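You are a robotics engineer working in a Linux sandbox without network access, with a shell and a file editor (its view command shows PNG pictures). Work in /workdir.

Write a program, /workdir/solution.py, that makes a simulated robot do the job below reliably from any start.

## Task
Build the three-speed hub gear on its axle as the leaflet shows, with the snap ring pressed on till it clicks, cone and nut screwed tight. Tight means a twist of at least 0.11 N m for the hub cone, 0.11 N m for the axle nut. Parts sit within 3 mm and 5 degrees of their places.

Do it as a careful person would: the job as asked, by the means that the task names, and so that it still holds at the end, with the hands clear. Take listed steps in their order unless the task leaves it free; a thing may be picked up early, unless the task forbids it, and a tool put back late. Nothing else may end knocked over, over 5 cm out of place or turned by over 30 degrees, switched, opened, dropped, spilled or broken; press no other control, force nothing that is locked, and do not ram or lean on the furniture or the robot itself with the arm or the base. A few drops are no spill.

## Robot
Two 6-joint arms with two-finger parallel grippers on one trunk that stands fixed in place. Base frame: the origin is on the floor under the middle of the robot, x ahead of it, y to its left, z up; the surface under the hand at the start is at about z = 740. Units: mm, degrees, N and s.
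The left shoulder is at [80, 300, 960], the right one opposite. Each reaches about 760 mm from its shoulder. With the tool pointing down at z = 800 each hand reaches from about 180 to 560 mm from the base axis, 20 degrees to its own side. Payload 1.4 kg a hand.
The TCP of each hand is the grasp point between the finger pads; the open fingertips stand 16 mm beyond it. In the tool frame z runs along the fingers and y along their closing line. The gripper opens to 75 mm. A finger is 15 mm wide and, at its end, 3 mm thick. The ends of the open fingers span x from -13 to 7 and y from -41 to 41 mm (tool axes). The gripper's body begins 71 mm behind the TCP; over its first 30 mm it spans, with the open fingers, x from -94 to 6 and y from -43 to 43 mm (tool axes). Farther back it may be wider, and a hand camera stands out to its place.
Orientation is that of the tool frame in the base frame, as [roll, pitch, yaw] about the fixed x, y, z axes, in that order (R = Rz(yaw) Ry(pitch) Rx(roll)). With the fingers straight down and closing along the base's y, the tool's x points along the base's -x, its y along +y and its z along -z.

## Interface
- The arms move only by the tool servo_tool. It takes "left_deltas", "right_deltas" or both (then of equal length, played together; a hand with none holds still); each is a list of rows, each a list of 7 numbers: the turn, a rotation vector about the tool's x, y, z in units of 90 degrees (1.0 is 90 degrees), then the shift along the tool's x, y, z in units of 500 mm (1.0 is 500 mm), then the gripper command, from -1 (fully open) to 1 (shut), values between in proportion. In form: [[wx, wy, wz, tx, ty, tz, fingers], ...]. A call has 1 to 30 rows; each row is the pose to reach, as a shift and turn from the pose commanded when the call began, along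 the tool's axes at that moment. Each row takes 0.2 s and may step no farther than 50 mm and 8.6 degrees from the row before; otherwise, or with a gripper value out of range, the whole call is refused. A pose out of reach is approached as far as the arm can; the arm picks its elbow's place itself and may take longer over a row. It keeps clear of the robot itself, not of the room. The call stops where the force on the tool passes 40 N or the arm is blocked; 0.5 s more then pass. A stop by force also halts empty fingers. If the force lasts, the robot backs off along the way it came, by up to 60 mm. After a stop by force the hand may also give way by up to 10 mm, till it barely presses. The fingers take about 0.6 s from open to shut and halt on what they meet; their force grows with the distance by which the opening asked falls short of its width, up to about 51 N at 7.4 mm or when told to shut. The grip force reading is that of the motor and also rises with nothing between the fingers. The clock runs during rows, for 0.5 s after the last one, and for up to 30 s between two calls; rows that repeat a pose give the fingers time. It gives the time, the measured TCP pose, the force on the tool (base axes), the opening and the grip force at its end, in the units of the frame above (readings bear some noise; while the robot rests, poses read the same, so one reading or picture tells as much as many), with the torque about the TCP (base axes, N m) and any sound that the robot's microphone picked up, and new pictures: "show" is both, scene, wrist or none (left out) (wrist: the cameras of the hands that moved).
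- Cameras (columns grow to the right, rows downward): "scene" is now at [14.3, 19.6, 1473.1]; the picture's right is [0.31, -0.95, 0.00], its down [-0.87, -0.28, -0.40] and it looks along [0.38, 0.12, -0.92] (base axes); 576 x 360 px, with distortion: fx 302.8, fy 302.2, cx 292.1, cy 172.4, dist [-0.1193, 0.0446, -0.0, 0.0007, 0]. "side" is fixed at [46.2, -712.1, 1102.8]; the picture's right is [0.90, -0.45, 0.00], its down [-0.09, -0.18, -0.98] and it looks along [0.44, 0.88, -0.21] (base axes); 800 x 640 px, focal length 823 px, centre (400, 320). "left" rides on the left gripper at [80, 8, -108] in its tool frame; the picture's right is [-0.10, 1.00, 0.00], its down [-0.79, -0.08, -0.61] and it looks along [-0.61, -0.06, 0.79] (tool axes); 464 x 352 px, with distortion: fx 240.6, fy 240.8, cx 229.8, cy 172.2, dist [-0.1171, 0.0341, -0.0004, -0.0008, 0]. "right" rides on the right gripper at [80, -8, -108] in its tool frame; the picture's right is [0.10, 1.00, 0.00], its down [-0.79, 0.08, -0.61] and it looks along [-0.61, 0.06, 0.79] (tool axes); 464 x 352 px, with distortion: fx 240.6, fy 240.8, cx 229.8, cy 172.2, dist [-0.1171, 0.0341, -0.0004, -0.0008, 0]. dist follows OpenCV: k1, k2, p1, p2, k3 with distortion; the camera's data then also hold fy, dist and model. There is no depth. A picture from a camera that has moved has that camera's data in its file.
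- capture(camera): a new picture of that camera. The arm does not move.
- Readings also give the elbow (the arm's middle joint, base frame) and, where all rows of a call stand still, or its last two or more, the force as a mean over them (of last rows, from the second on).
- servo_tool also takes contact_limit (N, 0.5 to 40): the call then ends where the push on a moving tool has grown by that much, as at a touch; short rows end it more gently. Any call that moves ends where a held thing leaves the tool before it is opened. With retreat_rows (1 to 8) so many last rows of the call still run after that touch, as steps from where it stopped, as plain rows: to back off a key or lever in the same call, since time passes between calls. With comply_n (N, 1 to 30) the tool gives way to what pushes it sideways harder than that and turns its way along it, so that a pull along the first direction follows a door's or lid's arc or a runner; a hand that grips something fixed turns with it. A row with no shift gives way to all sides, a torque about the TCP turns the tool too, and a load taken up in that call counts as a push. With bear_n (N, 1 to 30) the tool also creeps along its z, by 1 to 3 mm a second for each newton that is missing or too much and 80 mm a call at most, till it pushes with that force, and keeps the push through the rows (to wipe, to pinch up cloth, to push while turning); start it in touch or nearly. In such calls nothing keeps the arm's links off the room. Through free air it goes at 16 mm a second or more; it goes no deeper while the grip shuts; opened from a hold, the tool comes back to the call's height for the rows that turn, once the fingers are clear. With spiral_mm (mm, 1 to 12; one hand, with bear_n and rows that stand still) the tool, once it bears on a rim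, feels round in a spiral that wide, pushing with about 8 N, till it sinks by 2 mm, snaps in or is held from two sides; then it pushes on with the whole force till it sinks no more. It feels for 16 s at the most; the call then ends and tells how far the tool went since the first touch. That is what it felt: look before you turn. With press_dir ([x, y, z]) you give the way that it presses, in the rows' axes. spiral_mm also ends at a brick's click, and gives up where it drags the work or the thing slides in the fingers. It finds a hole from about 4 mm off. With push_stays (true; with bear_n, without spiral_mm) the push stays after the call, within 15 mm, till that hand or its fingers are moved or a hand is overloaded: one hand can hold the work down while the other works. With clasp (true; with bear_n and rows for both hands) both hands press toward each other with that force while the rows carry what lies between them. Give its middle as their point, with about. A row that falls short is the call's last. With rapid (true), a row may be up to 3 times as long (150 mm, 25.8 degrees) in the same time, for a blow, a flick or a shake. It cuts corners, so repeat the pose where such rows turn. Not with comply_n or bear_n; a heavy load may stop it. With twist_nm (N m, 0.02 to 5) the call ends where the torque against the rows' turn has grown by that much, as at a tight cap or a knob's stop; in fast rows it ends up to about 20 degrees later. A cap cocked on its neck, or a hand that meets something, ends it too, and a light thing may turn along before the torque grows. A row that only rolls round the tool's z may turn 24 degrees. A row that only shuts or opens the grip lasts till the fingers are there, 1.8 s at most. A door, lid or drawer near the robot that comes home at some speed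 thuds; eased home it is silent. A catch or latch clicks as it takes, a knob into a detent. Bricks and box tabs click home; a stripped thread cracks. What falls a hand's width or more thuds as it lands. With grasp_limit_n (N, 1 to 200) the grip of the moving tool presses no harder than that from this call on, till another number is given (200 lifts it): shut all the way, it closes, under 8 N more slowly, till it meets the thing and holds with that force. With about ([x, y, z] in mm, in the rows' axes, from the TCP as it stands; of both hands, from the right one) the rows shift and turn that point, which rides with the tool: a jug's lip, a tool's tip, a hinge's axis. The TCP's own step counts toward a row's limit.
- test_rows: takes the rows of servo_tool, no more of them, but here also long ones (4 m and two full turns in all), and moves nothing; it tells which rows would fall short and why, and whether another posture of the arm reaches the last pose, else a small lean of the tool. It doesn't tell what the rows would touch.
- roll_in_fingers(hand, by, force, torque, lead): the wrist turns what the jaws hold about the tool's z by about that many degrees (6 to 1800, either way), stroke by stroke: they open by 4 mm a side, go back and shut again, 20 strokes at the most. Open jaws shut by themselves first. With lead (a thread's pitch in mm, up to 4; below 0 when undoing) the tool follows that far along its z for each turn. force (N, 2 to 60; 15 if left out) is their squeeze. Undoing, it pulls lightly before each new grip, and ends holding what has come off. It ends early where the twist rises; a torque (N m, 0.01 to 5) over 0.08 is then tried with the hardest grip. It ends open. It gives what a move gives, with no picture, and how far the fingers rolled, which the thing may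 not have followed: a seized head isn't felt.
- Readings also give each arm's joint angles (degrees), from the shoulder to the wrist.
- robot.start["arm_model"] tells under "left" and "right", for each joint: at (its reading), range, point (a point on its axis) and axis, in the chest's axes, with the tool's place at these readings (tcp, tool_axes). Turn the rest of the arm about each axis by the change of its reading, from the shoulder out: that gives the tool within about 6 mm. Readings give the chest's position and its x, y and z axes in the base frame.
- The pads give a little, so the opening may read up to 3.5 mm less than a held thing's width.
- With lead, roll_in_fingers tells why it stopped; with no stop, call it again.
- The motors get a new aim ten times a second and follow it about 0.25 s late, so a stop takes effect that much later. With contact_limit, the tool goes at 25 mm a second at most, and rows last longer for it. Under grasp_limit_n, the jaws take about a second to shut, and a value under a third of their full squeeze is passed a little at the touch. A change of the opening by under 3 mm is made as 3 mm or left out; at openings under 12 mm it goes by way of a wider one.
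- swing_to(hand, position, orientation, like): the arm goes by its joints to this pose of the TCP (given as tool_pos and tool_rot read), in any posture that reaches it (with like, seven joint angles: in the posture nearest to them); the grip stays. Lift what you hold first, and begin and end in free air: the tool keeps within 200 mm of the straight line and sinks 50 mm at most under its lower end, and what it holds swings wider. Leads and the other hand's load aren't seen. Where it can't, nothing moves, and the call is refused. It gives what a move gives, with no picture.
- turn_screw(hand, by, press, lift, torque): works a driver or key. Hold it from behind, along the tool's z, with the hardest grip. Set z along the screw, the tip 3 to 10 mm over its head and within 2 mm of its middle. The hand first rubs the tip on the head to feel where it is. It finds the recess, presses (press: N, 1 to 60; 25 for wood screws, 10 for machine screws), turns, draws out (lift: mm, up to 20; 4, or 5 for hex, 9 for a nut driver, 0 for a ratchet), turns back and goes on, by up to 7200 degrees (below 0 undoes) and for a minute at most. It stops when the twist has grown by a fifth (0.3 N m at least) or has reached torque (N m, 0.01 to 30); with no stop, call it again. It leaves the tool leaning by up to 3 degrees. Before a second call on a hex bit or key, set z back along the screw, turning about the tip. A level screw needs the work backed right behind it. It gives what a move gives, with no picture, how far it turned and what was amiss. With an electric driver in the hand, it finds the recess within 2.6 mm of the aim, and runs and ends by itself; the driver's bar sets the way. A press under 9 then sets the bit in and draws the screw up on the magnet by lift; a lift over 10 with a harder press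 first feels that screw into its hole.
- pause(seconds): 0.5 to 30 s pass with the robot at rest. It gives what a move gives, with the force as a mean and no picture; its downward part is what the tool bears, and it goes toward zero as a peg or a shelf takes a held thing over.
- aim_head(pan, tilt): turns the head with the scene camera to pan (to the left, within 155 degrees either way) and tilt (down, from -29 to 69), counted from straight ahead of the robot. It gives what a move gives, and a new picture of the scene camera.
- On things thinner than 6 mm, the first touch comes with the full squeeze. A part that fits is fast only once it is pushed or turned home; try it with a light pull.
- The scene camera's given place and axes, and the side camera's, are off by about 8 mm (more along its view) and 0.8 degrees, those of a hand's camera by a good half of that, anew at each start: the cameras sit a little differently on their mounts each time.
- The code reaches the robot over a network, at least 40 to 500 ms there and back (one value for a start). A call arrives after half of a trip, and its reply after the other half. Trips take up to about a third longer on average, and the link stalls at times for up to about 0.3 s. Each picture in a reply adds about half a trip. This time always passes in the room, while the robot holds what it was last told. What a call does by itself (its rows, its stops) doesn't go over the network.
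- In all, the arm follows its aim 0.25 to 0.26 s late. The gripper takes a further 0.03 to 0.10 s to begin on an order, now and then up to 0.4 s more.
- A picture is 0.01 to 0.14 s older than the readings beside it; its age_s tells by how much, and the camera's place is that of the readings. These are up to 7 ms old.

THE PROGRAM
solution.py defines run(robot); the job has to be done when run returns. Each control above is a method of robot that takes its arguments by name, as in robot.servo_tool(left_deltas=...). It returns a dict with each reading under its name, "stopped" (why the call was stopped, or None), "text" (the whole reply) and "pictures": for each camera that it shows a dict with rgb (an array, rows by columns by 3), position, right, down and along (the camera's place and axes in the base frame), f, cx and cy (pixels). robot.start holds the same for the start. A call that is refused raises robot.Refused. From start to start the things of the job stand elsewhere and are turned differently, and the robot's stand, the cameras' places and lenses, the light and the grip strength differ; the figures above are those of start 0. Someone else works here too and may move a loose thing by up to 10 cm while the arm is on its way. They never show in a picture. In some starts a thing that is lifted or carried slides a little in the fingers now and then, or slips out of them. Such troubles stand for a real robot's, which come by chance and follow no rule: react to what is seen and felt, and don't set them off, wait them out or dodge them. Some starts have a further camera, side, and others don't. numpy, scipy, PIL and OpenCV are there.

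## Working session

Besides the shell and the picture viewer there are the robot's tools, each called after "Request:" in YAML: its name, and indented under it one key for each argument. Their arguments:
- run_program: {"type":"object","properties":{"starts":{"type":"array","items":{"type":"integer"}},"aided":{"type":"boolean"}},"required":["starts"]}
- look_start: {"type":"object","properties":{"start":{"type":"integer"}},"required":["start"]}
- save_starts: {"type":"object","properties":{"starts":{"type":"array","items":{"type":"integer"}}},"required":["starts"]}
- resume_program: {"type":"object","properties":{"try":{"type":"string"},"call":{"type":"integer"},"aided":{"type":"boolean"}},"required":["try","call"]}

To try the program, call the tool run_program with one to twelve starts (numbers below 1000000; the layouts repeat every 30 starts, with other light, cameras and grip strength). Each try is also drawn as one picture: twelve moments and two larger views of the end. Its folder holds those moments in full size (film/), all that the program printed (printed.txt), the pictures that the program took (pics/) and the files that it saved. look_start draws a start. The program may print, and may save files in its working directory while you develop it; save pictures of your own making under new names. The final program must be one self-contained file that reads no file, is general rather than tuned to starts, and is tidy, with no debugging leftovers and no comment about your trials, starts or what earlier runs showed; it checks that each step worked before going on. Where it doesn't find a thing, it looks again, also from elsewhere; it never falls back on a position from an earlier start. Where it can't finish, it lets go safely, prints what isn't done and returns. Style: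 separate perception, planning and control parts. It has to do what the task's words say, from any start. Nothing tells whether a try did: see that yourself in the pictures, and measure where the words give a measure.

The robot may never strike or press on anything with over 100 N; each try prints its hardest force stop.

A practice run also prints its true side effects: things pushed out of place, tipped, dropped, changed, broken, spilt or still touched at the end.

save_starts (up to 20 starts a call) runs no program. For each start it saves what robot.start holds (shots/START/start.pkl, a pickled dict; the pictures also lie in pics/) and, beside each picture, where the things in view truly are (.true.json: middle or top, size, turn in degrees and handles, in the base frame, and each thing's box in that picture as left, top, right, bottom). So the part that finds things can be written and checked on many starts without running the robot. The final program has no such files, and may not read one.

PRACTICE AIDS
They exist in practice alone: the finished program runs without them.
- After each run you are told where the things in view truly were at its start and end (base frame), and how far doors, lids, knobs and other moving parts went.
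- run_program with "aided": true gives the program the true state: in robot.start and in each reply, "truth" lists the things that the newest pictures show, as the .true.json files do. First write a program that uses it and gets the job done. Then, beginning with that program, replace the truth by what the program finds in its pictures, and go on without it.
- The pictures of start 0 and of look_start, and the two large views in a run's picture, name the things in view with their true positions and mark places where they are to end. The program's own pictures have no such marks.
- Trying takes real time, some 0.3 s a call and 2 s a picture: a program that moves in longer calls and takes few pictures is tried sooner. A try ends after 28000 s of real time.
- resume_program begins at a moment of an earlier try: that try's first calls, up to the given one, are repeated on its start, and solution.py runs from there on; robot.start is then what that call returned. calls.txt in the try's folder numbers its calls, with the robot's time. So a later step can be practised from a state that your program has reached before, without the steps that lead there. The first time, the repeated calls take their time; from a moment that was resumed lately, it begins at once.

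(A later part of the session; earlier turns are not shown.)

```bash
cd /workdir; cat src/45_calibration.py src/49_gauging.py src/47_finding.py dev/devkit.py dev/x1.py
```

```text
# ---------------------------------------------------------------------------
# Perception: where the hands and their cameras truly are
# ---------------------------------------------------------------------------

BACKLASH = np.array([0.11, 0.05, 0.04, 0.06, 0.08, 0.07])
Posture = collections.namedtuple("Posture", "joints play")
Posture.__doc__ = "Joint readings, and where (-1 to 1) each motor stands within its backlash."
Stance = collections.namedtuple("Stance", "body posture opening")
Sighting = collections.namedtuple("Sighting", "body posture landmark seen weight")


class HandView(View):
    """A picture by a hand's camera, with the stances of that hand and of the other."""

    def __init__(self, picture, own, other):
        super().__init__(picture, np.eye(4))
        self.own, self.other = own, other
        self.update()

    def update(self, errors=None):
        """Places the camera and the hands by the newest calibration, and by the errors found beyond it."""
        hands = self.own, self.other
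        tools = [(errors[hand.body].motion if errors else np.eye(4)) @ hand.body.tool(hand.posture) for hand in hands]
        self.pose = tools[0] @ self.own.body.mount
        self.blockers = [(hand_shape(round(hand.opening), hand is self.other), tool) for hand, tool in zip(hands, tools)]
        return self


class Body:
    """One arm as it truly is: joint offsets, sag, backlash, the seats of its hand and its foot, and the camera's seat."""

    EXPECTED = np.array([[0] * 6, [0, 0.05, 0.07, 0.5, 0.75, 0.4], -BACKLASH, [1, 0, -0.5, 0, -0.15, 0],
                         [0, 0, 0, 0.2, -0.55, 0]], float).ravel()
    DEVIATION = np.array([[1.5, 1.5, 2, 3, 3, 3], [0.01, 0.05, 0.07, 0.3, 0.3, 0.4], [0.04] * 6,
                          [1.5, 1.5, 1.5, 0.3, 0.3, 0.3], [1.5, 1.5, 1.5, 0.7, 0.5, 0.1]]).ravel()

    def __init__(self, chain, mount):
        self.chain = chain
        self.mount = mount
        self.errors = self.EXPECTED.copy()

    def _terms(self, posture):
        return np.array([np.ones(6), self.chain.gravity(posture.joints), posture.play])

    def _bend(self, posture):
        return (self._terms(posture) * self.errors[:18].reshape(3, 6)).sum(0)

    @property
    def foot(self):
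        return frame(self.chain.base) @ twist(self.errors[24:]) @ frame(-self.chain.base)

    def tool_at(self, joints):
        return self.tool(Posture(joints, np.zeros(6)))

    def tool(self, posture):
        return self.foot @ self.chain.tool(posture.joints + self._bend(posture)) @ twist(self.errors[18:24])

    def camera(self, posture):
        return self.tool(posture) @ self.mount

    def joints(self, tool):
        """The joint readings at which the tool truly has this pose, with each joint amid its backlash."""
        true = self.chain.joints(inv(self.foot) @ tool @ inv(twist(self.errors[18:24])))
        return true - self._bend(Posture(true - self.errors[:6], np.zeros(6)))

    def sensitivity(self, posture, pose):
        """How a pose that rides with the hand moves, in its own frame, with each error."""
        frames = self.foot @ self.chain.frames(posture.joints + self._bend(posture))
        axes, R = self.chain.axes(frames), pose[:3, :3]
        turns = np.c_[np.radians(np.cross(axes, pose[:3, 3] - frames[:6, :3, 3])) @ R, axes @ R].T
        seats = [Freedom(origin, None).effect(pose) for origin in (frames[6], frame(self.chain.base))]
        return np.hstack([turns * term for term in self._terms(posture)] + seats)

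    def find_mount(self, pictures, opening):
        """Fits the camera's seat on the hand to the fingers in its pictures."""
        fingers = finger_outline(opening)
        views = [View(picture, self.mount) for picture in pictures]
        for view in views:
            view.slack = 0.05
        fits = []
        for depth in range(-18, 19, 6):
            guess = frame(self.mount[:3, 2] * depth)
            shift = np.median([match(view, fingers, guess, 33, step=2)[0] for view in views], axis=0)
            guess = shifted(guess, self.mount[:3, :2] @ shift * (norm(self.mount[:3, 3]) + depth) / views[0].focal[0])
            fits.append(fit(fingers, guess, spread(5, 0.5, about=self.mount[:3, 3]), views, reaches=(8, 6, 4, 3, 2, 2)))
        found = max(fits, key=lambda found: found.score)
        self.mount = inv(found.pose) @ self.mount
        return found.score


class Calibration:
    """Adjusts the arms' errors and the places of landmarks on the table to all sightings."""

    UNMODELLED = np.diag([0.4] * 3 + [0.1] * 3) ** 2

    def __init__(self, bodies):
        self.bodies = bodies
        self.places = {}
        self.sightings = []

    def add(self, view, landmark, found):
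        """Takes in a fit of a landmark to one view."""
        self.places.setdefault(landmark, upright((*found.pose[:2, 3], TABLE), yaw_of(found.pose)))
        noise = np.linalg.inv(found.information / 3 + 1e-4 * np.eye(6)) + self.UNMODELLED
        weight = np.linalg.cholesky(np.linalg.inv(noise)).T
        self.sightings.append(Sighting(*view.own[:2], landmark, inv(view.pose) @ found.pose, weight))

    def solve(self, rounds=3, settled=True):
        size, names = len(Body.EXPECTED), list(self.places)
        first = size * len(self.bodies)
        prior = np.r_[np.tile(Body.DEVIATION, len(self.bodies)), np.full(3 * len(names), 100.0)] ** -2
        for _ in range(rounds):
            state = np.concatenate([body.errors - Body.EXPECTED for body in self.bodies] + [np.zeros(3 * len(names))])
            normal, pull = np.diag(prior), -prior * state
            for body, posture, landmark, seen, weight in self.sightings:
                pose, J = body.camera(posture) @ seen, np.zeros((6, len(prior)))
                J[:, size * self.bodies.index(body) + np.arange(size)] = body.sensitivity(posture, pose)
                J[[0, 1, 5], first + 3 * names.index(landmark) + np.arange(3)] = -1
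                misfit, J = weight @ untwist(inv(self.places[landmark]) @ pose), weight @ J
                trust = 1 / (1 + (norm(misfit) / 5) ** 2) if settled else min(1, 3 / max(norm(misfit), 1e-6))
                normal += trust * J.T @ J
                pull -= trust * J.T @ misfit
            step = np.linalg.solve(normal, pull)
            for body, change in zip(self.bodies, step[:first].reshape(-1, size)):
                body.errors += change
            for name, (x, y, yaw) in zip(names, step[first:].reshape(-1, 3)):
                self.places[name] = self.places[name] @ upright((x, y, 0), yaw)


# ---------------------------------------------------------------------------
# Perception: gauging parts at the axle with both hands' cameras
# ---------------------------------------------------------------------------

def in_fingers(hold, kind):
    """Covariance of a held part's pose: it may slide and swing between the pads, but hardly across them."""
    narrow = kind.radius < 8
    return spread((0.7, 0.2 if narrow else 0.6, 0.7), (0.5, 2, 0.5) if narrow else 2, hold, apply(inv(hold), FINGERTIP[0]))


def joined(bodies, origin, spacing=1.5):
    """One shape, in the frame origin, of upright bodies."""
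    return functools.reduce(lambda shape, body: shape.join(body[0], inv(origin) @ body[1]), bodies, Shape(spacing))


def likeliest(shape, poses, views, others, penalties=0.0):
    """The one of the poses at which the shape's edges best suit the views."""
    full = 0.4 * len(shape.edges(np.array([200, 0, 0]))[0])
    merit = [sum(merits(view, shape, pose, np.zeros((1, 2)), others, full)[0] for view in views) for pose in poses]
    return poses[np.argmax(np.subtract(merit, penalties))]


class Gauge:
    """What a view by the working hand and one by the watching hand show of the stack on the axle."""

    def __init__(self, bench, views, focus, free=()):
        """The free parts of the stack are measured anew; the hands' errors are taken about the focus."""
        self.bench, self.views, self.hand, self.free = bench, views, views[0].own, free
        self.errors = {hand.body: Freedom(frame(focus), spread(2, 0.35)) for hand in (views[0].own, views[0].other)}
        self.fingers = Rider(*views[1].blockers[1], self.errors[self.hand.body], screens=False)
        self.riders = {}
        groups = collections.defaultdict(list)
        for part in bench.built:
            groups[next((one for one in (part, *part.carriers) if one in free), bench.built[0])].append(part.body)
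        for part, bodies in groups.items():
            freedoms = self.riders[part.carrier].freedoms if part.carrier in free else ()
            if part in free:
                freedoms += (Freedom(part.pose, spread(0.25, (1.2, 1.2, 1)) if freedoms else spread(0.6, (0.7, 0.7, 4))),)
            self.riders[part] = Rider(joined(bodies, part.pose, 1.0 if part in free else 1.5), part.pose, *freedoms)

    @property
    def tool(self):
        return self.errors[self.hand.body].motion @ self.hand.body.tool(self.hand.posture)

    def others(self, *parts):
        return [(rider.shape, rider.pose) for part, rider in self.riders.items() if part not in parts]

    def register(self, load=None, hold=None):
        """Finds the hands' errors from the stack and the working fingers alone."""
        cover = [] if load is None else [Rider(Shape().solid(np.concatenate(load.kind.shape.hulls)), self.tool @ hold)]
        stack = joined([part.body for part in self.bench.built], self.bench.fixture, 2)
        for view in self.views:
            shift = match(view.update(), stack, self.bench.fixture, 7, [(one.shape, one.pose) for one in cover], 1, 0.001)[0]
            error = self.errors[view.own.body]
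            error.x[:3] = -view.pose[:3, :2] @ shift * norm(self.bench.axle + 80 * UP - view.pose[:3, 3]) / view.focal[0]
        cover = [Rider(one.shape, self.tool @ hold) for one in cover]
        adjust(self.views, self.errors, [*self.riders.values(), self.fingers, *cover], (3, 3, 2, 2))

    def find_held(self, kind, hold, known):
        """Seeks a part that may have slid or swung between the pads, which is less likely once its hold is known."""
        (own, watcher), at, others = self.views, self.tool @ hold, self.others()
        pinch, closing = apply(self.tool, FINGERTIP.mean(0)), self.tool[:3, 1]
        sight_line = unit(apply(at, UP * kind.height / 2) - own.pose[:3, 3])
        across, slides = np.cross(sight_line, closing), np.arange(-10, 11) * 0.6
        poses, penalties = [], []
        for swing in 0, -7, 7, -15, 15, -25, 25, -38, 38, -55, 55, -75, 75:
            pose = turned(at, closing * swing, pinch)
            shifts = own.project(pinch + np.outer(slides, across)) - own.project(pinch)
            slide = slides[np.argmax(merits(own, kind.shape, pose, shifts, others) - (slides / 16) ** 2)]
            for depth in slides[::1 if abs(swing) < 20 else 3]:
                poses.append(shifted(pose, slide * across + depth * sight_line))
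                moved = slide ** 2 + depth ** 2
                penalties.append(moved / 16 ** 2 + known * min(0.15, moved / 30) + min(0.3, 0.11 * abs(swing) ** 0.3))
        gains = (watcher.novelty - 0.5) * ~silhouette(watcher, watcher.blockers[1:])
        gains *= (norm(pinch - watcher.pose[:3, 3]) / watcher.focal[0]) ** 2 / (kind.radius * kind.height + 30)
        covers = [gains[silhouette(watcher, [(kind.shape, pose)])].sum() for pose in poses]
        return inv(self.tool) @ likeliest(kind.shape, poses, self.views, others, np.subtract(penalties, covers))

    def add_held(self, part, hold):
        error = self.errors[self.hand.body]
        start = inv(error.motion) @ self.tool @ hold
        self.riders[part] = Rider(part.kind.shape, start, error, Freedom(start, in_fingers(hold, part.kind)))

    def find_turn(self, carrier, span):
        """Finds how far a free part has spun on the axle, by what it carries or else by its marks."""
        pose, riders = self.riders[carrier].pose, self.bench.riders(carrier)
        others = self.others(carrier, *riders)
        if len(riders) * carrier.kind.period >= 180:
            turns = np.arange(-span, span + 1, 2.5)
            found = likeliest(joined([part.body for part in riders], carrier.pose, 1.0), [pose @ upright((0, 0, 0), turn) for turn in turns],
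                              self.views, [*others, (carrier.kind.shape, pose)], 0.001 * np.abs(turns))
        else:
            found = by_marks(carrier.kind, pose, self.views, others, span)[0]
        freedom = self.riders[carrier].freedoms[0]
        for rider in self.riders.values():
            if freedom in rider.freedoms:
                rider.start = turned(rider.start, UP * wrap(yaw_of(found) - yaw_of(pose)), freedom.pose[:3, 3])

    def measure(self, load, hold, known):
        """Fits everything to the views; where they agree, the parts take their measured poses."""
        self.register(load, hold)
        if load is not None:
            self.add_held(load, self.find_held(load.kind, hold, known))
        if self.free and self.free[0].kind.marks:
            self.find_turn(self.free[0], 10 if known else 50)
        adjust(self.views, self.errors, [*self.riders.values(), self.fingers], (3, 2, 2))
        newest = load or self.free[-1]
        good = all(rider.score > (0.35 if part is newest else 0.22) or rider.samples < 15 for part, rider in self.riders.items())
        if good:
            self.accept()
        return good

    def accept(self):
        for part, rider in self.riders.items():
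            if rider.freedoms:
                bare = part.kind.marks and not self.bench.riders(part)
                self.bench.move(part, by_marks(part.kind, rider.pose, self.views, self.others(part), 8)[0] if bare else rider.pose)


# ---------------------------------------------------------------------------
# Perception: finding things on the bench
# ---------------------------------------------------------------------------

def enclosing(points):
    """Middle, length, width and heading of the least rectangle round points on the bench."""
    middle, (length, width), yaw = cv2.minAreaRect(points[:, :2].astype(np.float32))
    return (np.r_[middle, TABLE], length, width, yaw) if length > width else (np.r_[middle, TABLE], width, length, yaw + 90)


def sight(view, shape, pose, doubt, others=()):
    """Fits a large shape to one view whose camera may be off by doubt millimetres at the shape."""
    distance = norm(pose[:3, 3] - view.pose[:3, 3])
    if doubt > 2:
        pose = slid(view, pose, match(view, shape, pose, doubt * view.focal[0] / distance, others)[0])
    view.slack = 0.01
    reaches = (6, 5, 4, 3, 2, 2) if doubt > 2 else (3, 2, 2)
    return fit(shape, pose, spread(doubt, doubt / 4), [view], others, reaches)


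def is_steel_blue(contrast):
    return (contrast[..., 1] > 0.13) & (contrast[..., 1] > contrast[..., 0] + 0.03) & (contrast[..., 2] < -0.15)


def is_wood(contrast):
    return (contrast[..., 0] > 0.25) & (contrast[..., 1] < 0.05)


def find_fixture(views):
    """The view and the fit that show best the fixture on which most views agree."""
    found = []
    for view in views:
        for pixels in blobs(is_steel_blue(view.contrast) & view.clear, 300):
            middle, length, width, yaw = enclosing(view.on_level(pixels[::5], TABLE + 7))
            if 70 < length < 145 and 45 < width < 115:
                guesses = [upright(middle, yaw + turn) for turn in range(0, 180, 10)]
                guess = max(guesses, key=lambda pose: match(view, FIXTURE, pose, 12, step=3)[1])
                found.append((view, sight(view, FIXTURE, guess, 12)))
    merits = np.array([max(0, one.score - 0.6) * one.samples for _, one in found])
    if not merits.any():
        raise Setback("the axle was not found")
    places = np.array([one.pose[:2, 3] for _, one in found])
    agreed = (np.linalg.norm(places[:, None] - places, axis=2) < 60) @ merits
    return found[np.argmax(merits * (agreed > 0.6 * agreed.max()))]


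class Grid:
    """Cells that cover the bench within the arms' reach."""

    STEP = 4.0
    CELLS = np.stack(np.meshgrid(np.arange(60, 860, STEP), np.arange(-760, 760, STEP), indexing="ij"), -1)

    @classmethod
    def votes(cls, views, masks, z):
        """For each cell at the level z, how many views have it in their mask, and how many see it at all."""
        coarse = cv2.resize(cls.CELLS, None, fx=0.2, fy=0.2, interpolation=cv2.INTER_AREA)
        points = np.c_[coarse.reshape(-1, 2), np.full(coarse.size // 2, z)]
        counts = np.zeros((*cls.CELLS.shape[:2], 2))
        for view, mask in zip(views, masks):
            seen = apply(inv(view.pose), points)
            pixels = np.where(seen[:, 2:] > 0.45 * np.linalg.norm(seen, axis=1)[:, None], view.pixels(seen), -1e4)
            pixels = cv2.resize(pixels.reshape(coarse.shape), cls.CELLS.shape[1::-1])
            both = np.dstack([mask & view.clear, view.clear]).astype(np.float32)
            counts += sample(both, pixels) * view.inside(pixels)[..., None]
        return counts[..., 0], counts[..., 1]

    @classmethod
    def points(cls, pixels):
        return cls.CELLS[pixels[:, 1], pixels[:, 0]]


def find_tray(views, shape):
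    """The pose of the wooden tray that holds this job's flat parts."""
    wood, seen = Grid.votes(views, [is_wood(view.contrast) for view in views], TABLE + 10)
    best, pose = 0.0, None
    for cells in blobs(cv2.morphologyEx(np.uint8(wood > 0.5 * seen + 0.3), cv2.MORPH_OPEN, np.ones((5, 5))), 1200):
        middle, length, width, yaw = enclosing(Grid.points(cells))
        if length < 330 and width < 260:
            near = sorted(views, key=lambda view: -len(view.edges(TRAY, upright(middle, yaw + 90))[0]))[:4]
            for guess in upright(middle, yaw + 90), upright(middle, yaw - 90):
                for one in (sight(view, shape, guess, 15) for view in near):
                    if one.score * one.samples > best and one.score > 0.3:
                        best, pose = one.score * one.samples, upright((*one.pose[:2, 3], TABLE), yaw_of(one.pose))
    if pose is None:
        raise Setback("the tray was not found")
    return pose


def calibrate_on(calibration, views, landmark, shape, doubts, least):
    """Adds the sightings of a landmark to the calibration, view by view."""
    left = list(views)
    for doubt in doubts:
        for view in list(left):
            place = calibration.places[landmark]
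            if len(view.update().edges(shape, place)[0]) > 120:
                found = sight(view, shape, place, doubt)
                if found.score > least and found.samples > 100:
                    calibration.add(view, landmark, found)
                    calibration.solve(2, settled=doubt < 10)
                    left.remove(view)
    for view in views:
        view.update()


def calibrate(bodies, views):
    """Finds the fixture and the tray, and with them the arms' errors."""
    calibration, tray = Calibration(bodies), loaded_tray()
    first, found = find_fixture(views)
    calibration.add(first, FIXTURE, found)
    calibration.solve(settled=False)
    calibrate_on(calibration, [view for view in views if view is not first], FIXTURE, FIXTURE, (40, 25), 0.62)
    calibration.places[TRAY] = find_tray([view.update() for view in views], tray)
    calibrate_on(calibration, views, TRAY, tray, (12,), 0.45)
    for landmark, shape, least in (FIXTURE, FIXTURE, 0.6), (TRAY, tray, 0.45):
        calibration.sightings = [one for one in calibration.sightings if one.landmark is not landmark]
        calibrate_on(calibration, views, landmark, shape, (5,), least)
    return calibration


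import pickle,sys,os,time,copyreg,traceback
np.set_printoptions(precision=2,suppress=True,linewidth=200)
NAMED={k:v for k,v in globals().items() if isinstance(v,(Kind,Shape))}
NAMED.update({k+'.shape':v.shape for k,v in list(NAMED.items()) if isinstance(v,Kind)})
NAME_OF={id(v):k for k,v in NAMED.items()}
class Dev: calls=0;robot=None;hands=None;shots=[];n=0;t0=time.time()
class Counted:
    def __init__(s,r):s.r=r;s.start=r.start;s.Refused=r.Refused
    def __getattr__(s,k):
        def f(**kw):
            try:o=getattr(s.r,k)(**kw)
            except s.Refused as e:print('  REFUSED',k,e,file=LOGF);raise
            Dev.calls+=1
            for key in o:
                if key.startswith(('left hand','right hand')) or key=='stopped' and o[key]:print('  SHORT',Dev.calls,key,o[key],file=LOGF)
            for line in o.get('text','').splitlines():
                if line.strip() and not line.startswith(('left_','right_','clock','chest','head pan','left joints','right joints','stops so far','stopped in')) and k!='capture':print('  TEXT',Dev.calls,line[:200],file=LOGF)
            return o
        return f
class P(pickle.Pickler):
    def persistent_id(s,o):
        if isinstance(o,Counted):return 'robot'
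        if isinstance(o,type) and globals().get(o.__name__) is o:return 'class '+o.__name__
        return NAME_OF.get(id(o))
    def reducer_override(s,o):
        if isinstance(o,View):return(object.__new__,(type(o),),{k:v for k,v in o.__dict__.items() if k not in('image','slopes','contrast','clear')})
        if isinstance(o,Shape):return(object.__new__,(type(o),),{k:v for k,v in o.__dict__.items() if k not in('cloud','hulls')})
        return NotImplemented
class U(pickle.Unpickler):
    def persistent_load(s,k):return Dev.robot if k=='robot' else globals()[k[6:]] if k.startswith('class ') else NAMED[k]
def dump(o,f):
    with open(f,'wb') as h:P(h,4).dump(o)
def undump(f):return U(open(f,'rb')).load()
def checkpoint(name,extra=None):
    Dev.hands.extra=extra;Dev.hands.n=Dev.n
    dump((Dev.calls,Dev.hands),f'cp_{name}.pkl');print('checkpoint',name,'call',Dev.calls,'t',round(time.time()-Dev.t0),file=LOGF,flush=True)
LOGF=sys.stdout
def note(tag,*a):
    if a and isinstance(a[0],Part):
        part,views,score=a[:3];pose=a[3] if len(a)>3 and a[3] is not None else part.pose;b=Dev.hands.bench;Dev.n+=1
        dump((tag,part.kind,pose,views,[x for x in b.bodies([part])]),f'n{Dev.n:03d}.pkl')
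        rel=untwist(pose)-np.r_[b.axle,0,0,0]
        print(f'[{Dev.n} c{Dev.calls}]',tag,part.kind.name,round(score,2),rel[:3].round(1),'tilt',(pose[:2,2]*57.3).round(1),'yaw',round(yaw_of(pose),1),*a[4:],file=LOGF,flush=True)
    else:print(f'   c{Dev.calls}',tag,*[round(x,1) if isinstance(x,float) else x.round(1) if isinstance(x,np.ndarray) else x for x in a],file=LOGF,flush=True)
def _follow(s,path,*a,_f=Arm.follow,**k):
    _f(s,path,*a,**k)
    with open('moves.txt','a') as f:print(Dev.calls,s.sign,int(s.load is not None),len(path),*np.r_[s.aim,s.trim,s.lead,s.posture.joints,s.play].round(3),file=f)
Arm.follow=_follow
def _measure(s,*a,_f=Gauge.measure):
    if Dev.robot:dump((s,a),f'g{Dev.n+1:03d}.pkl')
    return _f(s,*a)
Gauge.measure=_measure
Arm.heard=""
def begin(robot,resume=None):
    global LOGF
    LOGF=open('log.txt','w');Dev.robot=Counted(robot)
    if resume:
        Dev.calls,Dev.hands=undump(resume);Dev.n=getattr(Dev.hands,'n',0)
    else:Dev.hands=Hands(Dev.robot)
    return Dev.hands
def _old(s,d):
    s.__dict__.update(d)
    if len(s.errors)==24:s.errors=np.r_[s.errors,np.zeros(6)]
Body.__setstate__=_old
import resource
def run(robot):
    h=begin(robot);job=Job(h)
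    try:
        h.get_acquainted();note('axle',h.bench.axle,'rss',resource.getrusage(0).ru_maxrss//1024);checkpoint('survey')
        for step in LEAFLET:job.carry_out(step)
        for arm in h.arms:h.retire(arm)
        note('DONE')
    except Exception:
        traceback.print_exc(file=LOGF,limit=-4)
    note('rss',resource.getrusage(0).ru_maxrss//1024,'cpu',time.process_time())
```

```bash
cd /workdir; cat src/40_vision.py src/20_kinematics.py; cat dev/t21.py dev/sim.py dev/t22.py
```

```text
# ---------------------------------------------------------------------------
# Perception: fitting models to pictures
# ---------------------------------------------------------------------------

class View:
    """A picture with its lens, the camera's pose and the robot's own parts that stand in it."""

    def __init__(self, picture, pose, blockers=()):
        self.picture, self.rgb = picture, picture["rgb"]
        self.focal = np.array([picture["f"], picture.get("fy", picture["f"])])
        self.centre = np.array([picture["cx"], picture["cy"]])
        self.distortion = np.array(picture.get("dist", [0] * 5), float)
        self.pose = pose
        self.blockers = list(blockers)
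        self.slack = 1.0
        self.novelty = self.attention = None

    def image(self):
        """The picture with its noise smoothed and its shadows lifted."""
        return cv2.GaussianBlur(255 * (self.rgb.astype(np.float32) / 255) ** 0.8, (0, 0), 0.6)

    def slopes(self):
        return [cv2.Sobel(self.image, -1, dx, 1 - dx) / 8 * (1 if self.attention is None else self.attention[..., None]) for dx in (1, 0)]

    def contrast(self):
        return contrast_to_bench(self.rgb)

    def clear(self):
        """The pixels that no part of the robot covers."""
        return ~silhouette(self, self.blockers, 3)

    def attend(self, earlier, bodies):
        """Heeds only the bodies and what has come into the picture since an earlier one from the same place."""
        kernel, now, before = np.ones((3, 3)), np.log(self.image + 25), np.log(earlier.image + 25)
        change = np.maximum(now - cv2.dilate(before, kernel), cv2.erode(before, kernel) - now).max(2)
        self.novelty = np.where(earlier.clear, cv2.morphologyEx(np.clip(change / 0.1 - 0.6, 0, 1), cv2.MORPH_CLOSE, kernel), 0.5)
        heeded = np.maximum(cv2.dilate(np.maximum(self.novelty, ~earlier.clear), np.ones((5, 5))), silhouette(self, bodies, 5))
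        self.attention = cv2.blur(np.float32(np.maximum(heeded, 0.15)), (3, 3))

    def pixels(self, points):
        """Pixels of points given in the camera's frame."""
        depth = np.maximum(points[:, 2], 1)
        x, y = np.clip(points[:, 0] / depth, -3, 3), np.clip(points[:, 1] / depth, -3, 3)
        r2 = x * x + y * y
        k1, k2, p1, p2, k3 = self.distortion
        gain = 1 + r2 * (k1 + r2 * (k2 + r2 * k3))
        return np.c_[x * gain + 2 * p1 * x * y + p2 * (r2 + 2 * x * x),
                     y * gain + p1 * (r2 + 2 * y * y) + 2 * p2 * x * y] * self.focal + self.centre

    def project(self, points):
        return self.pixels(apply(inv(self.pose), np.reshape(points, (-1, 3))))

    def on_level(self, pixels, z):
        """Where the rays through the pixels meet the level z."""
        lens = np.array([[self.focal[0], 0, self.centre[0]], [0, self.focal[1], self.centre[1]], [0, 0, 1]])
        flat = cv2.undistortPoints(np.reshape(pixels, (-1, 1, 2)).astype(float), lens, self.distortion)[:, 0]
        rays = np.c_[flat, np.ones(len(flat))] @ self.pose[:3, :3].T
        return self.pose[:3, 3] + rays * ((z - self.pose[2, 3]) / np.minimum(rays[:, 2:], -1e-3))

    def inside(self, pixels, border=3):
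        return ((pixels > border) & (pixels < np.array(self.rgb.shape[1::-1]) - 1 - border)).all(-1)

    def sees(self, points, others, owner=None):
        """Which of the points neither the other bodies nor the hands hide."""
        free = np.ones(len(points), bool)
        for shape, pose in (*others, *(blocker for blocker in self.blockers if blocker[0] is not owner)):
            into = inv(pose)
            free[free] = ~shape.hides(apply(into, points[free]), apply(into, self.pose[:3, 3]), 0.4)
        return free

    def edges(self, shape, pose, others=()):
        """The shape's visible edge samples: points, pixels, image normals and weights."""
        to_camera = inv(self.pose) @ pose
        eye = inv(to_camera)[:3, 3]
        points, tangents = shape.edges(eye)
        seen = apply(to_camera, points)
        pixels = self.pixels(seen)
        keep = self.inside(pixels) & (seen[:, 2] > 20) & ~shape.hides(points, eye, -0.2)
        keep[keep] = self.sees(apply(pose, points[keep]), others, shape)
        points, pixels = points[keep], pixels[keep]
        along = self.pixels(apply(to_camera, points + 0.5 * tangents[keep])) - pixels
        length = np.linalg.norm(along, axis=1) + 1e-9
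        normals = np.c_[-along[:, 1], along[:, 0]] / length[:, None]
        return points, pixels, normals, np.minimum(1, length * shape.spacing)

    def seek(self, pixels, normals, reach):
        """Offset along each normal to the likeliest edge in the picture, and how distinct it is (0 to 1)."""
        steps = np.arange(-reach - 1.5, reach + 1.51, 0.5)
        lines = pixels[:, None] + steps[None, :, None] * normals[:, None]
        across = np.c_[normals[:, 1], -normals[:, 0]][:, None]
        profile = sum(sample(self.image, lines + side * across) for side in (-0.8, 0, 0.8)) / 3
        slope = cv2.blur(np.linalg.norm(profile[:, 2:] - profile[:, :-2], axis=2), (3, 1))
        if self.attention is not None:
            slope *= sample(self.attention, lines[:, 1:-1])
        left, middle, right, steps = slope[:, :-2], slope[:, 1:-1], slope[:, 2:], steps[2:-2]
        merit = np.sqrt(middle) * ((middle >= left) & (middle > right)) * np.exp(-(steps / reach) ** 2)
        best = np.arange(len(pixels)), merit.argmax(1)
        bend = np.minimum(left[best] - 2 * middle[best] + right[best], -1e-6)
        offsets = steps[best[1]] + np.clip(0.25 * (left[best] - right[best]) / bend, -0.5, 0.5)
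        return offsets, np.clip((middle[best] - 3) / 8, 0, 1) * (merit[best] > 0)

    def gradients(self, pose, points, normals):
        """How far edge samples move along their normals when the shape shifts and turns in its own frame."""
        to_camera = inv(self.pose) @ pose
        seen = apply(to_camera, points)
        pixels = self.pixels(seen)
        shift = np.array([((self.pixels(seen + 0.05 * axis) - pixels) * normals).sum(1) / 0.05
                          for axis in to_camera[:3, :3].T]).T
        return np.c_[shift, np.radians(np.cross(points, shift))]


def sample(image, pixels):
    pixels = pixels.astype(np.float32)
    return cv2.remap(image, pixels[..., 0], pixels[..., 1], cv2.INTER_LINEAR, borderMode=cv2.BORDER_REPLICATE)


Fit = collections.namedtuple("Fit", "pose score samples information")
EDGE_NOISE = 0.8


def spread(shift, turn, pose=None, about=(0, 0, 0)):
    """Covariance of a pose in its own frame, from deviations along and about the base frame's axes."""
    R = np.eye(3) if pose is None else pose[:3, :3].T
    mix = np.zeros((6, 6))
    mix[:3, :3] = mix[3:, 3:] = R
    mix[:3, 3:] = np.radians(np.cross(about, R.T).T)
    return mix @ np.diag(np.r_[np.ones(3) * shift, np.ones(3) * turn] ** 2) @ mix.T


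def solve_edges(rows, prior, state, reach):
    """The step that best closes the offsets of edge samples, its information, and how well each sample then agrees."""
    offsets, weights, distinct, J = rows[:, 0], rows[:, 1], rows[:, 2], rows[:, 3:]
    step = np.zeros(J.shape[1])
    for scale in reach / np.array([1, 1.7, 2.4, 3]):
        w = weights * distinct / (1 + ((J @ step - offsets) / scale) ** 2) ** 2 / EDGE_NOISE ** 2
        information = J.T @ (J * w[:, None])
        step = np.linalg.solve(information + prior, J.T @ (w * offsets) - prior @ state)
    return step, information, distinct * np.exp(-((J @ step - offsets) / 0.9) ** 2)


def fit(shape, pose, covariance, views, others=(), reaches=(4, 3, 2, 2)):
    """Moves a shape from a first guess till its edges lie on those in the pictures."""
    x = np.zeros(6 + 2 * len(views))
    prior = block_diag(np.linalg.inv(covariance), *[np.eye(2) / view.slack ** 2 for view in views])
    for reach in reaches:
        at, rows = pose @ twist(x), []
        for view, shift in zip(views, np.arange(len(x))[6:].reshape(-1, 2)):
            points, pixels, normals, weights = view.edges(shape, at, others)
            if len(points):
                offsets, distinct = view.seek(pixels + x[shift], normals, reach)
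                J = np.zeros((len(points), len(x)))
                J[:, :6], J[:, shift] = view.gradients(at, points, normals), normals
                rows.append(np.c_[offsets, weights, distinct, J])
        if sum(map(len, rows)) < 6:
            return Fit(pose, 0.0, 0.0, np.zeros((6, 6)))
        rows = np.concatenate(rows)
        step, information, agree = solve_edges(rows, prior, x, reach)
        x += step
    return Fit(pose @ twist(x), float(agree @ rows[:, 1] / rows[:, 1].sum()), float(rows[:, 1].sum()), information[:6, :6])


class Freedom:
    """An unknown small motion, with its covariance in a given frame."""

    def __init__(self, pose, covariance):
        self.pose, self.covariance, self.x = pose, covariance, np.zeros(6)

    @property
    def motion(self):
        return self.pose @ twist(self.x) @ inv(self.pose)

    def effect(self, pose):
        """How a pose that rides along moves, in its own frame, with this motion."""
        T = inv(pose) @ self.pose
        R = T[:3, :3]
        return np.block([[R, np.radians(np.cross(T[:3, 3], R.T).T)], [np.zeros((3, 3)), R]])


class Rider:
    """A shape whose pose depends on unknown motions."""

    def __init__(self, shape, pose, *freedoms, screens=True):
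        self.shape, self.start, self.freedoms, self.screens = shape, pose, freedoms, screens
        self.score = self.samples = 0.0

    @property
    def pose(self):
        return functools.reduce(np.matmul, [freedom.motion for freedom in self.freedoms] + [self.start])


def adjust(views, errors, riders, reaches=(5, 4, 3, 2, 2)):
    """Fits the errors of the hands (by body) and the riders' freedoms together to the hands' views."""
    freedoms = list(dict.fromkeys([*errors.values(), *(one for rider in riders for one in rider.freedoms)]))
    prior = block_diag(*[np.linalg.inv(freedom.covariance) for freedom in freedoms])
    for reach in reaches:
        rows, owners = [], []
        for view, (i, rider) in itertools.product([view.update(errors) for view in views], enumerate(riders)):
            others = [(other.shape, other.pose) for other in riders if other is not rider and other.screens]
            points, pixels, normals, weights = view.edges(rider.shape, rider.pose, others)
            if len(points):
                offsets, distinct = view.seek(pixels, normals, reach)
                effects = [((one in rider.freedoms) - (one is errors[view.own.body])) * one.effect(rider.pose) for one in freedoms]
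                rows.append(np.c_[offsets, weights, distinct, view.gradients(rider.pose, points, normals) @ np.hstack(effects)])
                owners += [i] * len(points)
        if not rows:
            return
        rows = np.concatenate(rows)
        step, _, agree = solve_edges(rows, prior, np.concatenate([freedom.x for freedom in freedoms]), reach)
        for freedom, change in zip(freedoms, step.reshape(-1, 6)):
            freedom.x = freedom.x + change
    for i, rider in enumerate(riders):
        weights = rows[:, 1] * np.equal(owners, i)
        rider.samples, rider.score = weights.sum(), agree @ weights / (weights.sum() + 1e-6)
    for view in views:
        view.update(errors)


def merits(view, shape, pose, shifts, others=(), full=None):
    """How well the shape's edges lie on the picture's, for each shift in pixels; fewer edges than full count for less."""
    _, pixels, normals, weights = view.edges(shape, pose, others)
    if len(pixels) < 6:
        return np.zeros(len(shifts))
    few, total = slice(None, None, 1 + len(pixels) // 200), weights.sum()
    pixels, normals, weights = pixels[few], normals[few], weights[few]
    right, down = (sample(slope, pixels + shifts[:, None]) for slope in view.slopes)
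    across = np.linalg.norm(right * normals[:, :1] + down * normals[:, 1:], axis=2)
    along = np.linalg.norm(right * normals[:, 1:] - down * normals[:, :1], axis=2)
    merit = ((across - along) / (across + along + 6)) @ weights / weights.sum()
    return merit if full is None else (merit - 0.12) * min(1, total / full)


def match(view, shape, pose, span, others=(), step=1.5, cost=0.0):
    """The shift in the picture, of span pixels at most, that best lays the shape's edges on the picture's."""
    steps = np.arange(-math.ceil(span / step), math.ceil(span / step) + 1) * step
    shifts = np.stack(np.meshgrid(steps, steps), -1).reshape(-1, 2)
    merit = merits(view, shape, pose, shifts, others) - (cost + 1e-9) * (shifts ** 2).sum(1)
    return shifts[merit.argmax()], float(merit.max())


def seek_resting(shape, poses, views, doubt, others):
    """The one of the poses that, slid along its level by doubt at most, best suits the views."""
    spans = [doubt * view.focal[0] / norm(poses[0][:3, 3] - view.pose[:3, 3]) for view in views]
    matches = [[match(view, shape, pose, span, others) for view, span in zip(views, spans)] for pose in poses]
    best = np.argmax([sum(merit for _, merit in one) for one in matches])
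    places = [slid(view, poses[best], shift) for view, (shift, _) in zip(views, matches[best])]
    return np.average(places, 0, [merit ** 4 + 1e-9 for _, merit in matches[best]])


def mark_points(kind, eye):
    """Three points for each degree round a part that look dark from eye if a mark is there, and which of them face it."""
    radius, height, _, phase = kind.marks
    outward = np.c_[ngon(1, 360, phase), np.zeros(360)]
    if height == kind.height:
        return [(radius + offset) * outward + height * UP for offset in (-1, 0, 1)], np.full(360, unit(eye - height * UP)[2] > 0.22)
    along, toward = np.cross(UP, outward), direction(heading(eye))
    far_walls = radius * outward - GROOVE_WIDTH / 2 * np.sign(along @ toward)[:, None] * along
    return [far_walls + (height + offset) * UP for offset in (-2, 0, 2)], outward @ toward > 0.22


def by_marks(kind, pose, views, others=(), span=180):
    """The pose turned about its axis, by span at most, so that its marks lie on the dark places seen there."""
    inner = np.abs(wrap(np.arange(360))) < kind.marks.width / 2
    around = ~inner & (np.abs(wrap(np.arange(360))) < kind.marks.width / 2 + 12)
    contrast, weight = np.zeros(360), np.zeros(360)
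    for view in views:
        points, facing = mark_points(kind, apply(inv(pose), view.pose[:3, 3]))
        points = apply(pose, np.concatenate(points))
        pixels = view.project(points)
        seen = facing & (view.inside(pixels) & view.sees(points + 0.5 * UP, others)).reshape(3, 360).all(0)
        light = np.log(sample(view.image, pixels[None])[0].sum(1) + 30).reshape(3, 360).mean(0)
        (inside, share), (outside, rest) = ([circular(values, window) for values in (light * seen, seen)] for window in (inner, around))
        trust = (share > 0.8) * (rest > 0.45) / norm(pose[:3, 3] - view.pose[:3, 3])
        contrast += trust * (outside / (rest + 1e-6) - inside / (share + 1e-6))
        weight += trust
    period = round(kind.period)
    merit = contrast.reshape(-1, period).sum(0) / (weight.reshape(-1, period).sum(0) + 1e-3)
    turns = wrap(np.arange(period), period)
    best = np.argmax(np.where(np.abs(turns) <= span, merit, -9))
    near = np.abs(wrap(turns - turns[best], period)) < 8
    top = np.maximum(merit - 0.7 * merit[best], 0) * near
    if merit[best] <= 0:
        return pose, 0.0
    return pose @ upright((0, 0, 0), turns[best] + wrap(turns - turns[best], period) @ top / top.sum()), float(merit[best])


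def circular(values, window):
    """The mean of values round a circle under a window, for each turn of the window."""
    return np.fft.irfft(np.fft.rfft(values) * np.fft.rfft(window / window.sum()))


def slid(view, pose, shift):
    """The pose moved along its level so that it appears shifted by so many pixels."""
    return frame(view.on_level(view.project(pose[:3, 3]) + shift, pose[2, 3])[0], pose[:3, :3])


# ---------------------------------------------------------------------------
# Kinematics
# ---------------------------------------------------------------------------

class Chain:
    """Nominal kinematics of one arm. Joints: swivel, shoulder, elbow, wrist pitch, yaw and roll."""

    AXES = (2, 1, 1, 1, 0, 2)
    MASSES = np.array([0.0, 1.47, 0.98, 0.47, 0.40, 0.70])

    def __init__(self, model, chest):
        real = [i for i, axis in enumerate(model["axis"]) if norm(axis) > 0.5]
        points = np.array(model["point"])[real] + chest
        axes = np.array(model["axis"])[real]
        tool = frame(np.array(model["tcp"]) + chest, rot(rotvec(np.array(model["tool_axes"]).T)))
        wrist = points[5] + axes[5] * np.dot(points[4] - points[5], axes[5])
        self.base = np.r_[points[0, :2], points[1, 2]]
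        self.links = np.zeros((6, 3))
        self.links[0] = self.base
        self.links[1, 0] = norm(points[1] - self.base)
        self.links[2:5, 2] = [norm(points[2] - points[1]), norm(points[3] - points[2]), norm(wrist - points[3])]
        self.tip = -apply(inv(tool), wrist)
        self.centres = np.r_[self.links[1:] / 2, [UP * 0.45 * self.tip[2]]]
        at = self.joints(tool)
        signs = np.sign([np.dot(T[:3, k], a) for T, k, a in zip(self.frames(at), self.AXES, axes)])
        travel = np.array(model["range"])[real] - np.array(model["at"])[real, None]
        self.limits = np.sort(at[:, None] + signs[:, None] * travel, axis=1)
        self.limits[2, 0] = 0.0

    def frames(self, q):
        """Frames of the six links and of the tool."""
        T, out = np.eye(4), []
        for link, axis, angle in zip(self.links, self.AXES, np.radians(q)):
            i, j = (axis + 1) % 3, (axis + 2) % 3
            step = frame(link)
            step[i, i] = step[j, j] = math.cos(angle)
            step[j, i] = math.sin(angle)
            step[i, j] = -step[j, i]
            T = T @ step
            out.append(T)
        return np.array(out + [T @ frame(self.tip)])

    def tool(self, q):
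        return self.frames(q)[6]

    def joints(self, T):
        """Joint angles for a tool pose; out of reach the elbow comes out straight."""
        wrist = T[:3, 3] - T[:3, :3] @ self.tip - self.base
        swivel = math.atan2(wrist[1], wrist[0])
        cos, sin = math.cos(swivel), math.sin(swivel)
        ahead, aside = cos * T[0] + sin * T[1], cos * T[1] - sin * T[0]
        lean = math.atan2(ahead[2], T[2, 2]) % (2 * math.pi)
        upper, fore, hand = self.links[2:5, 2]
        out = math.hypot(wrist[0], wrist[1]) - self.links[1, 0] - hand * math.sin(lean)
        up = wrist[2] - hand * math.cos(lean)
        elbow = math.acos(min(1, max(-1, (out ** 2 + up ** 2 - upper ** 2 - fore ** 2) / (2 * upper * fore))))
        shoulder = math.atan2(out, up) - math.atan2(fore * math.sin(elbow), upper + fore * math.cos(elbow))
        yaw = -math.asin(min(1, max(-1, aside[2])))
        return np.degrees([swivel, shoulder, elbow, lean - shoulder - elbow, yaw, math.atan2(aside[0], aside[1])])

    def margin(self, q):
        """Degrees between the joints and their nearest limit."""
        return min((q - self.limits[:, 0]).min(), (self.limits[:, 1] - q).min())

    def axes(self, frames):
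        return frames[np.arange(6), :3, self.AXES]

    def gravity(self, q):
        """Torque (N m) of the arm's own weight about each joint."""
        frames = self.frames(q)
        centres = np.einsum("nij,nj->ni", frames[:6, :3, :3], self.centres) + frames[:6, :3, 3]
        mass = np.cumsum(self.MASSES[::-1])[::-1]
        moment = np.cumsum((centres * self.MASSES[:, None])[::-1], axis=0)[::-1] - mass[:, None] * frames[:6, :3, 3]
        axes = self.axes(frames)
        return 9.81e-3 * (moment[:, 0] * axes[:, 1] - moment[:, 1] * axes[:, 0])

    def torques(self, q, force, moment=(0, 0, 0)):
        """Joint torques (N m) with which the TCP exerts a force and a moment."""
        frames = self.frames(q)
        levers = (frames[6, :3, 3] - frames[:6, :3, 3]) / 1000
        return (self.axes(frames) * (np.cross(levers, force) + moment)).sum(1)


from sim import *
def move(b,part,w):
    part.pose=settled(part.kind,w.place@hold_of(part,w.pick))
    if part in b.on_tray:b.on_tray.remove(part);b.loose.append(part)
for n in range(int(sys.argv[1]),30,2):
    h=world(n);b=h.bench;pl=h.planner;o=[];t=time.time();nm=lambda p:p.kind.name.split()[-1]
    near=[f'{nm(p)}:{norm((p.middle-b.axle)[:2]):.0f}' for p in b.loose if norm((p.middle-b.axle)[:2])<70]
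    for k in range(4):
        part=pl.endangered()
        if part:o.append('e:'+nm(part));move(b,part,pl.detour(part))
    for step in LEAFLET[:11]:
        tries=0
        while b.sites(step):
            site=b.sites(step)[0];parts=[p for p in b.on_tray+b.loose if p.kind is step.kind]
            part,way=next(((p,w) for p in parts if not p.lying for w in[pl.way(p,site)] if w),(parts[0],None))
            if way is None:
                try:
                    tries+=1
                    if tries>4:raise Setback()
                    w=pl.detour(part,site);o.append(f'd:{nm(part)}');move(b,part,w);continue
                except Setback:o.append(f'FAIL:{nm(part)}{(part.middle)[:2].round()}')
            put(b,part,site)
    print(n,b.axle[:2].round(),near,o,round(time.time()-t),flush=True)
from dv import *
FX=pickle.load(open('fixtures.pkl','rb'));KIND={k.name:k for k in PARTS_LIST}
def world(n):
    st=pickle.load(open(f'../shots/{n}/start.pkl','rb'));rob=type('R',(),dict(start=st))
    h=Hands(rob);Dev.hands=h;T=truth(n);x,y,yaw=FX[n]
    pins=sorted([np.array(t['centre']) for t in T if t['name']=='pinion pin'],key=lambda p:norm(p-[t['centre'] for t in T if t['name']=='cage plate'][0]))
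    pl=[t for t in T if t['name']=='cage plate'][0];tr=upright((*pl['centre'][:2],TABLE),pl['yaw']+50)@frame((5,-80.2,0))
    cal=type('C',(),dict(places={FIXTURE:upright((x-1.5,y-1.5,TABLE),yaw),TRAY:tr}));b=h.bench=Bench(cal);h.planner=Planner(b,h.arms)
    for t in T:
        k=KIND.get(t['name'])
        if k and k not in(PIN,PLATE,SPROCKET):
            c=t['centre'];b.loose.append(Part(k,laid(k,(*c[:2],TABLE),t['yaw']) if t['tilt']>45 else upright((*c[:2],t['foot_top_z'][0]),t['yaw'])))
    G=Grid.CELLS[::7,::7].reshape(-1,2);b.bare=G[(G[:,0]>270)&(G[:,0]<690)&(G[:,1]>-280)&(G[:,1]<340)]
    return h
def put(b,part,site):
    (b.on_tray if part in b.on_tray else b.loose).remove(part);part.pose=site.seat();part.site=site;part.carrier=site.carrier if site.eccentric or site.step.period else None;b.built.append(part)
from sim import *
def upto(n,kind):
    h=world(n);b=h.bench
    for step in LEAFLET:
        if step.kind is kind:return h,step
        while b.sites(step):put(b,[p for p in b.on_tray+b.loose if p.kind is step.kind][0],b.sites(step)[0])
```

```bash
cd /workdir; ls runs | tail -12; grep -h checkpoint runs/055_start0/log.txt | tail -5; grep -h checkpoint runs/054_start0/log.txt | tail -3; tail -12 runs/055_start0/log.txt | cut -c1-200; ls dev/x*.py; cat dev/lg.py
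```

```text
048_start0
049_start0
050_start0
051_start0
052_start0
053_start0
054_start0
055_start0
056_start1
056_start2
056_start5
056_start6
checkpoint placed19 call 1285 t 37
checkpoint built19 call 1388 t 133
checkpoint over20 call 1419 t 154
checkpoint placed20 call 1428 t 161
checkpoint built20 call 1538 t 298
checkpoint tight call 1430 t 104
   c1509 wrung False -118.2 -0.1 [-6. -4.  3.] 15.9
[177 c1515] gauge axle nut 0.7 [  0.3   0.  139.1] tilt [ 0.  -0.4] yaw -110.1 | [0.61 0.7 ] 0.79 
   c1516 wring 15.9
   c1517 wrung False -117.5 0.1 [-2. -7.  7.] 15.9
   c1521 wring 16.1
   c1522 wrung False -118.0 0.0 [-5. -3.  7.] 16.1
   c1526 wring 15.9
   c1527 wrung False -117.9 0.1 [ 8. 16.  7.] 15.9
[178 c1533] gauge axle nut 0.64 [  0.    0.  138.3] tilt [ 0.1 -0.3] yaw -109.4 | [0.6  0.64] 0.83 
   c1534 wring 15.9
   c1535 wrung False -118.0 0.2 [0. 5. 4.] 15.9
checkpoint built20 call 1538 t 298
dev/x1.py
dev/x2.py
dev/x3.py
dev/x4.py
dev/x5.py
dev/x6.py
dev/x_ctl.py
dev/x_sweep.py
#!/usr/bin/env python3
"""lg.py RUNPREFIX : one-screen summary of each try"""
import sys,glob,re
for d in sorted(glob.glob(f'/workdir/runs/{sys.argv[1]}*')):
    try:L=open(d+'/log.txt').read().splitlines()
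    except Exception:continue
    built=[l for l in L if l.startswith('checkpoint built')]
    ent={}
    for l in L:
        m=re.search(r'ENTER ([a-z ]+) [\d.]+ \[',l)
        if m:ent[m[1]]=ent.get(m[1],0)+1
    print('==',d.split('/')[-1],built[-1][11:] if built else '-','DONE' if any(' DONE' in l for l in L) else '', 'enters',' '.join(f'{k.split()[-1]}:{v}' for k,v in ent.items()))
    for l in L:
        if re.search('SETBACK|REFUSED|Error|detour|aside|rss|TEXT|Setback:',l) or 'SHORT' in l and 'torque grew' not in l:print('  ',l.strip()[:150])
```

```bash
cd /workdir; grep -n "sprocket\|SETBACK\|SHORT\|lined\|ENTER" runs/056_start5/log.txt | sed -n '/way sprocket -\|way sprocket [lr]/,$p' | cut -c1-220 | head -60
```

```text
394:   c1019 way sprocket right 20.0 -9.4 0.9
395:[127 c1030] locate sprocket 0.84 [  30.2 -185.7   20.3] tilt [ 0.3 -0.2] yaw 8.8 [0.84]
397:[128 c1034] locate sprocket 0.79 [  29.2 -186.3   19.5] tilt [ 0.4 -0.1] yaw 9.0 [0.79]
399:[129 c1037] locate sprocket 0.8 [  29.4 -186.7   20.2] tilt [-0.2  0.3] yaw 8.0 [0.8]
402:[130 c1049] gauge sprocket 0.74 [ -1.3   1.3 154.4] tilt [1.3 1.1] yaw 41.1 | [0.68 0.66 0.74] 0.82 [ 1.8  0.  15.3] [ 1.1  0.6 91.2 40.1]
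405:[131 c1053] gauge sprocket 0.57 [  2.1   2.5 122.5] tilt [-0.9 -0.5] yaw 40.2 | [0.7  0.62 0.57] 0.81 [-0.3  0.4 18.5] [ 0.7  0.7 91.3 41.3]
406:   c1054 lined [-0.9 -0.4  0.9]
407:   c1055 lined [-1.3 -0.2  0.1]
408:   c1056 lined [-0.3 -0.   1.4]
409:   c1057 ENTER sprocket 119.5 [-0.4 -0.5 -2.3] [2.7, 2.0, 0.8]
410:[132 c1060] gauge sprocket 0.57 [  0.5  -0.6 118.3] tilt [0.2 0.2] yaw 41.2 | [0.69 0.58 0.57] 0.91 [ 0.2  0.2 17.7] [ 0.7  0.3 91.4 41.3]
411:[133 c1064] gauge sprocket 0.58 [ -1.2  -1.8 123.4] tilt [0.3 0.1] yaw 41.3 | [0.69 0.59 0.58] 0.84 [ 0.1  0.3 17.9] [ 0.6  0.4 91.3 45.5]
412:   c1065 lined [-0.2 -0.4  2.4]
413:   c1066 lined [-0.3  1.5 -0.5]
414:   c1067 lined [ 0.6 -0.1  2.1]
415:   c1068 lined [-0.2  0.3 -0.3]
416:   c1069 ENTER sprocket 119.5 [-1.3  0.1 -4.6] [2.9, 2.4, 2.5]
417:[134 c1072] gauge sprocket 0.33 [  0.6   0.1 113.8] tilt [1.9 0. ] yaw 46.4 | [0.68 0.54 0.33] 0.81 [ 0.6  0.5 19.5] [ 0.6  0.4 91.3 45.5]
418:   c1072 SETBACK the parts at the axle do not look as they should
421:[135 c1083] gauge sprocket 0.53 [ -1.1  -1.7 158.9] tilt [-5.1 -3.6] yaw 45.9 | [0.69 0.67 0.53] 0.85 [ 2.8 -0.2 14.3] [ 0.9  0.6 91.3 36.6]
424:[136 c1087] gauge sprocket 0.66 [ -9.2  -4.9 119. ] tilt [-2.9 -1.1] yaw 36.6 | [0.68 0.64 0.66] 0.79 [ 1.5 -0.  14.1] [ 1.2  0.6 91.6 44. ]
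425:   c1088 lined [-12.9   1.5  -4.9]
426:   c1089 lined [-14.2   1.6  -5. ]
427:   c1090 lined [-15.5   1.2  -7.6]
428:   c1091 lined [-15.    1.2  -8.4]
429:   c1092 lined [-12.9   0.8 -13.5]
430:   c1093 lined [-12.1   1.2 -13.9]
431:   c1094 ENTER sprocket 119.5 [-13.1   1.3 -12.8] [-1.3, 0.9, 20.8]
432:[137 c1097] gauge sprocket 0.5 [ -5.9  -3.8 110.2] tilt [-14.8 -10. ] yaw 44.2 | [0.64 0.61 0.5 ] 0.75 [ 0.5 -0.3 14.7] [ 0.9  1.  91.4 44. ]
433:[138 c1101] gauge sprocket 0.49 [ -5.9  -3.6 110.4] tilt [-15.6 -11. ] yaw 44.7 | [0.65 0.62 0.49] 0.75 [ 0.3 -0.1 14.6] [ 0.9  1.  91.4 43.5]
434:  SHORT 1102 right hand out of reach, approached as far as the arm can row 2 (row 2: joint 4 at its end (1 is at the shoulder); short by 21.0 mm and 6.0 degrees)
436:   c1102 SETBACK the right arm stopped: out of reach
441:   c1111 way sprocket right 20.0 0.4 4.2
442:[139 c1120] locate sprocket 0.8 [-135.7   16.4    3.5] tilt [ 0.6 -0.5] yaw 50.9 [0.8]
444:[140 c1124] locate sprocket 0.8 [-135.7   15.9    3. ] tilt [ 0.7 -0.5] yaw 50.9 [0.8]
446:[141 c1127] locate sprocket 0.81 [-135.1   15.3    2.4] tilt [ 0.5 -0.4] yaw 50.8 [0.81]
448:[142 c1130] locate sprocket 0.81 [-135.7   15.6    2.2] tilt [ 0.6 -0.4] yaw 50.9 [0.81]
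450:[143 c1133] locate sprocket 0.81 [-135.9   16.     2.6] tilt [ 0.6 -0.5] yaw 51.0 [0.81]
452:[144 c1136] locate sprocket 0.81 [-136.    15.9    2.5] tilt [ 0.6 -0.4] yaw 51.0 [0.81]
454:   c1137 SETBACK the fingers do not get round the sprocket
458:   c1220 stock sprocket 0.1 [ 547.5 -593.   742.5] False 22.5
460:   c1220 way sprocket right 38.0 -64.8 13.6
461:[145 c1229] locate sprocket 0.08 [  42.3 -591.1    0.5] tilt [-0.  0.] yaw 22.1 [0.08]
462:   c1229 SETBACK the sprocket is not where it was
467:   c1312 SETBACK the sprocket was not found
475:<run_path>.Setback: the sprocket could not be fitted
```

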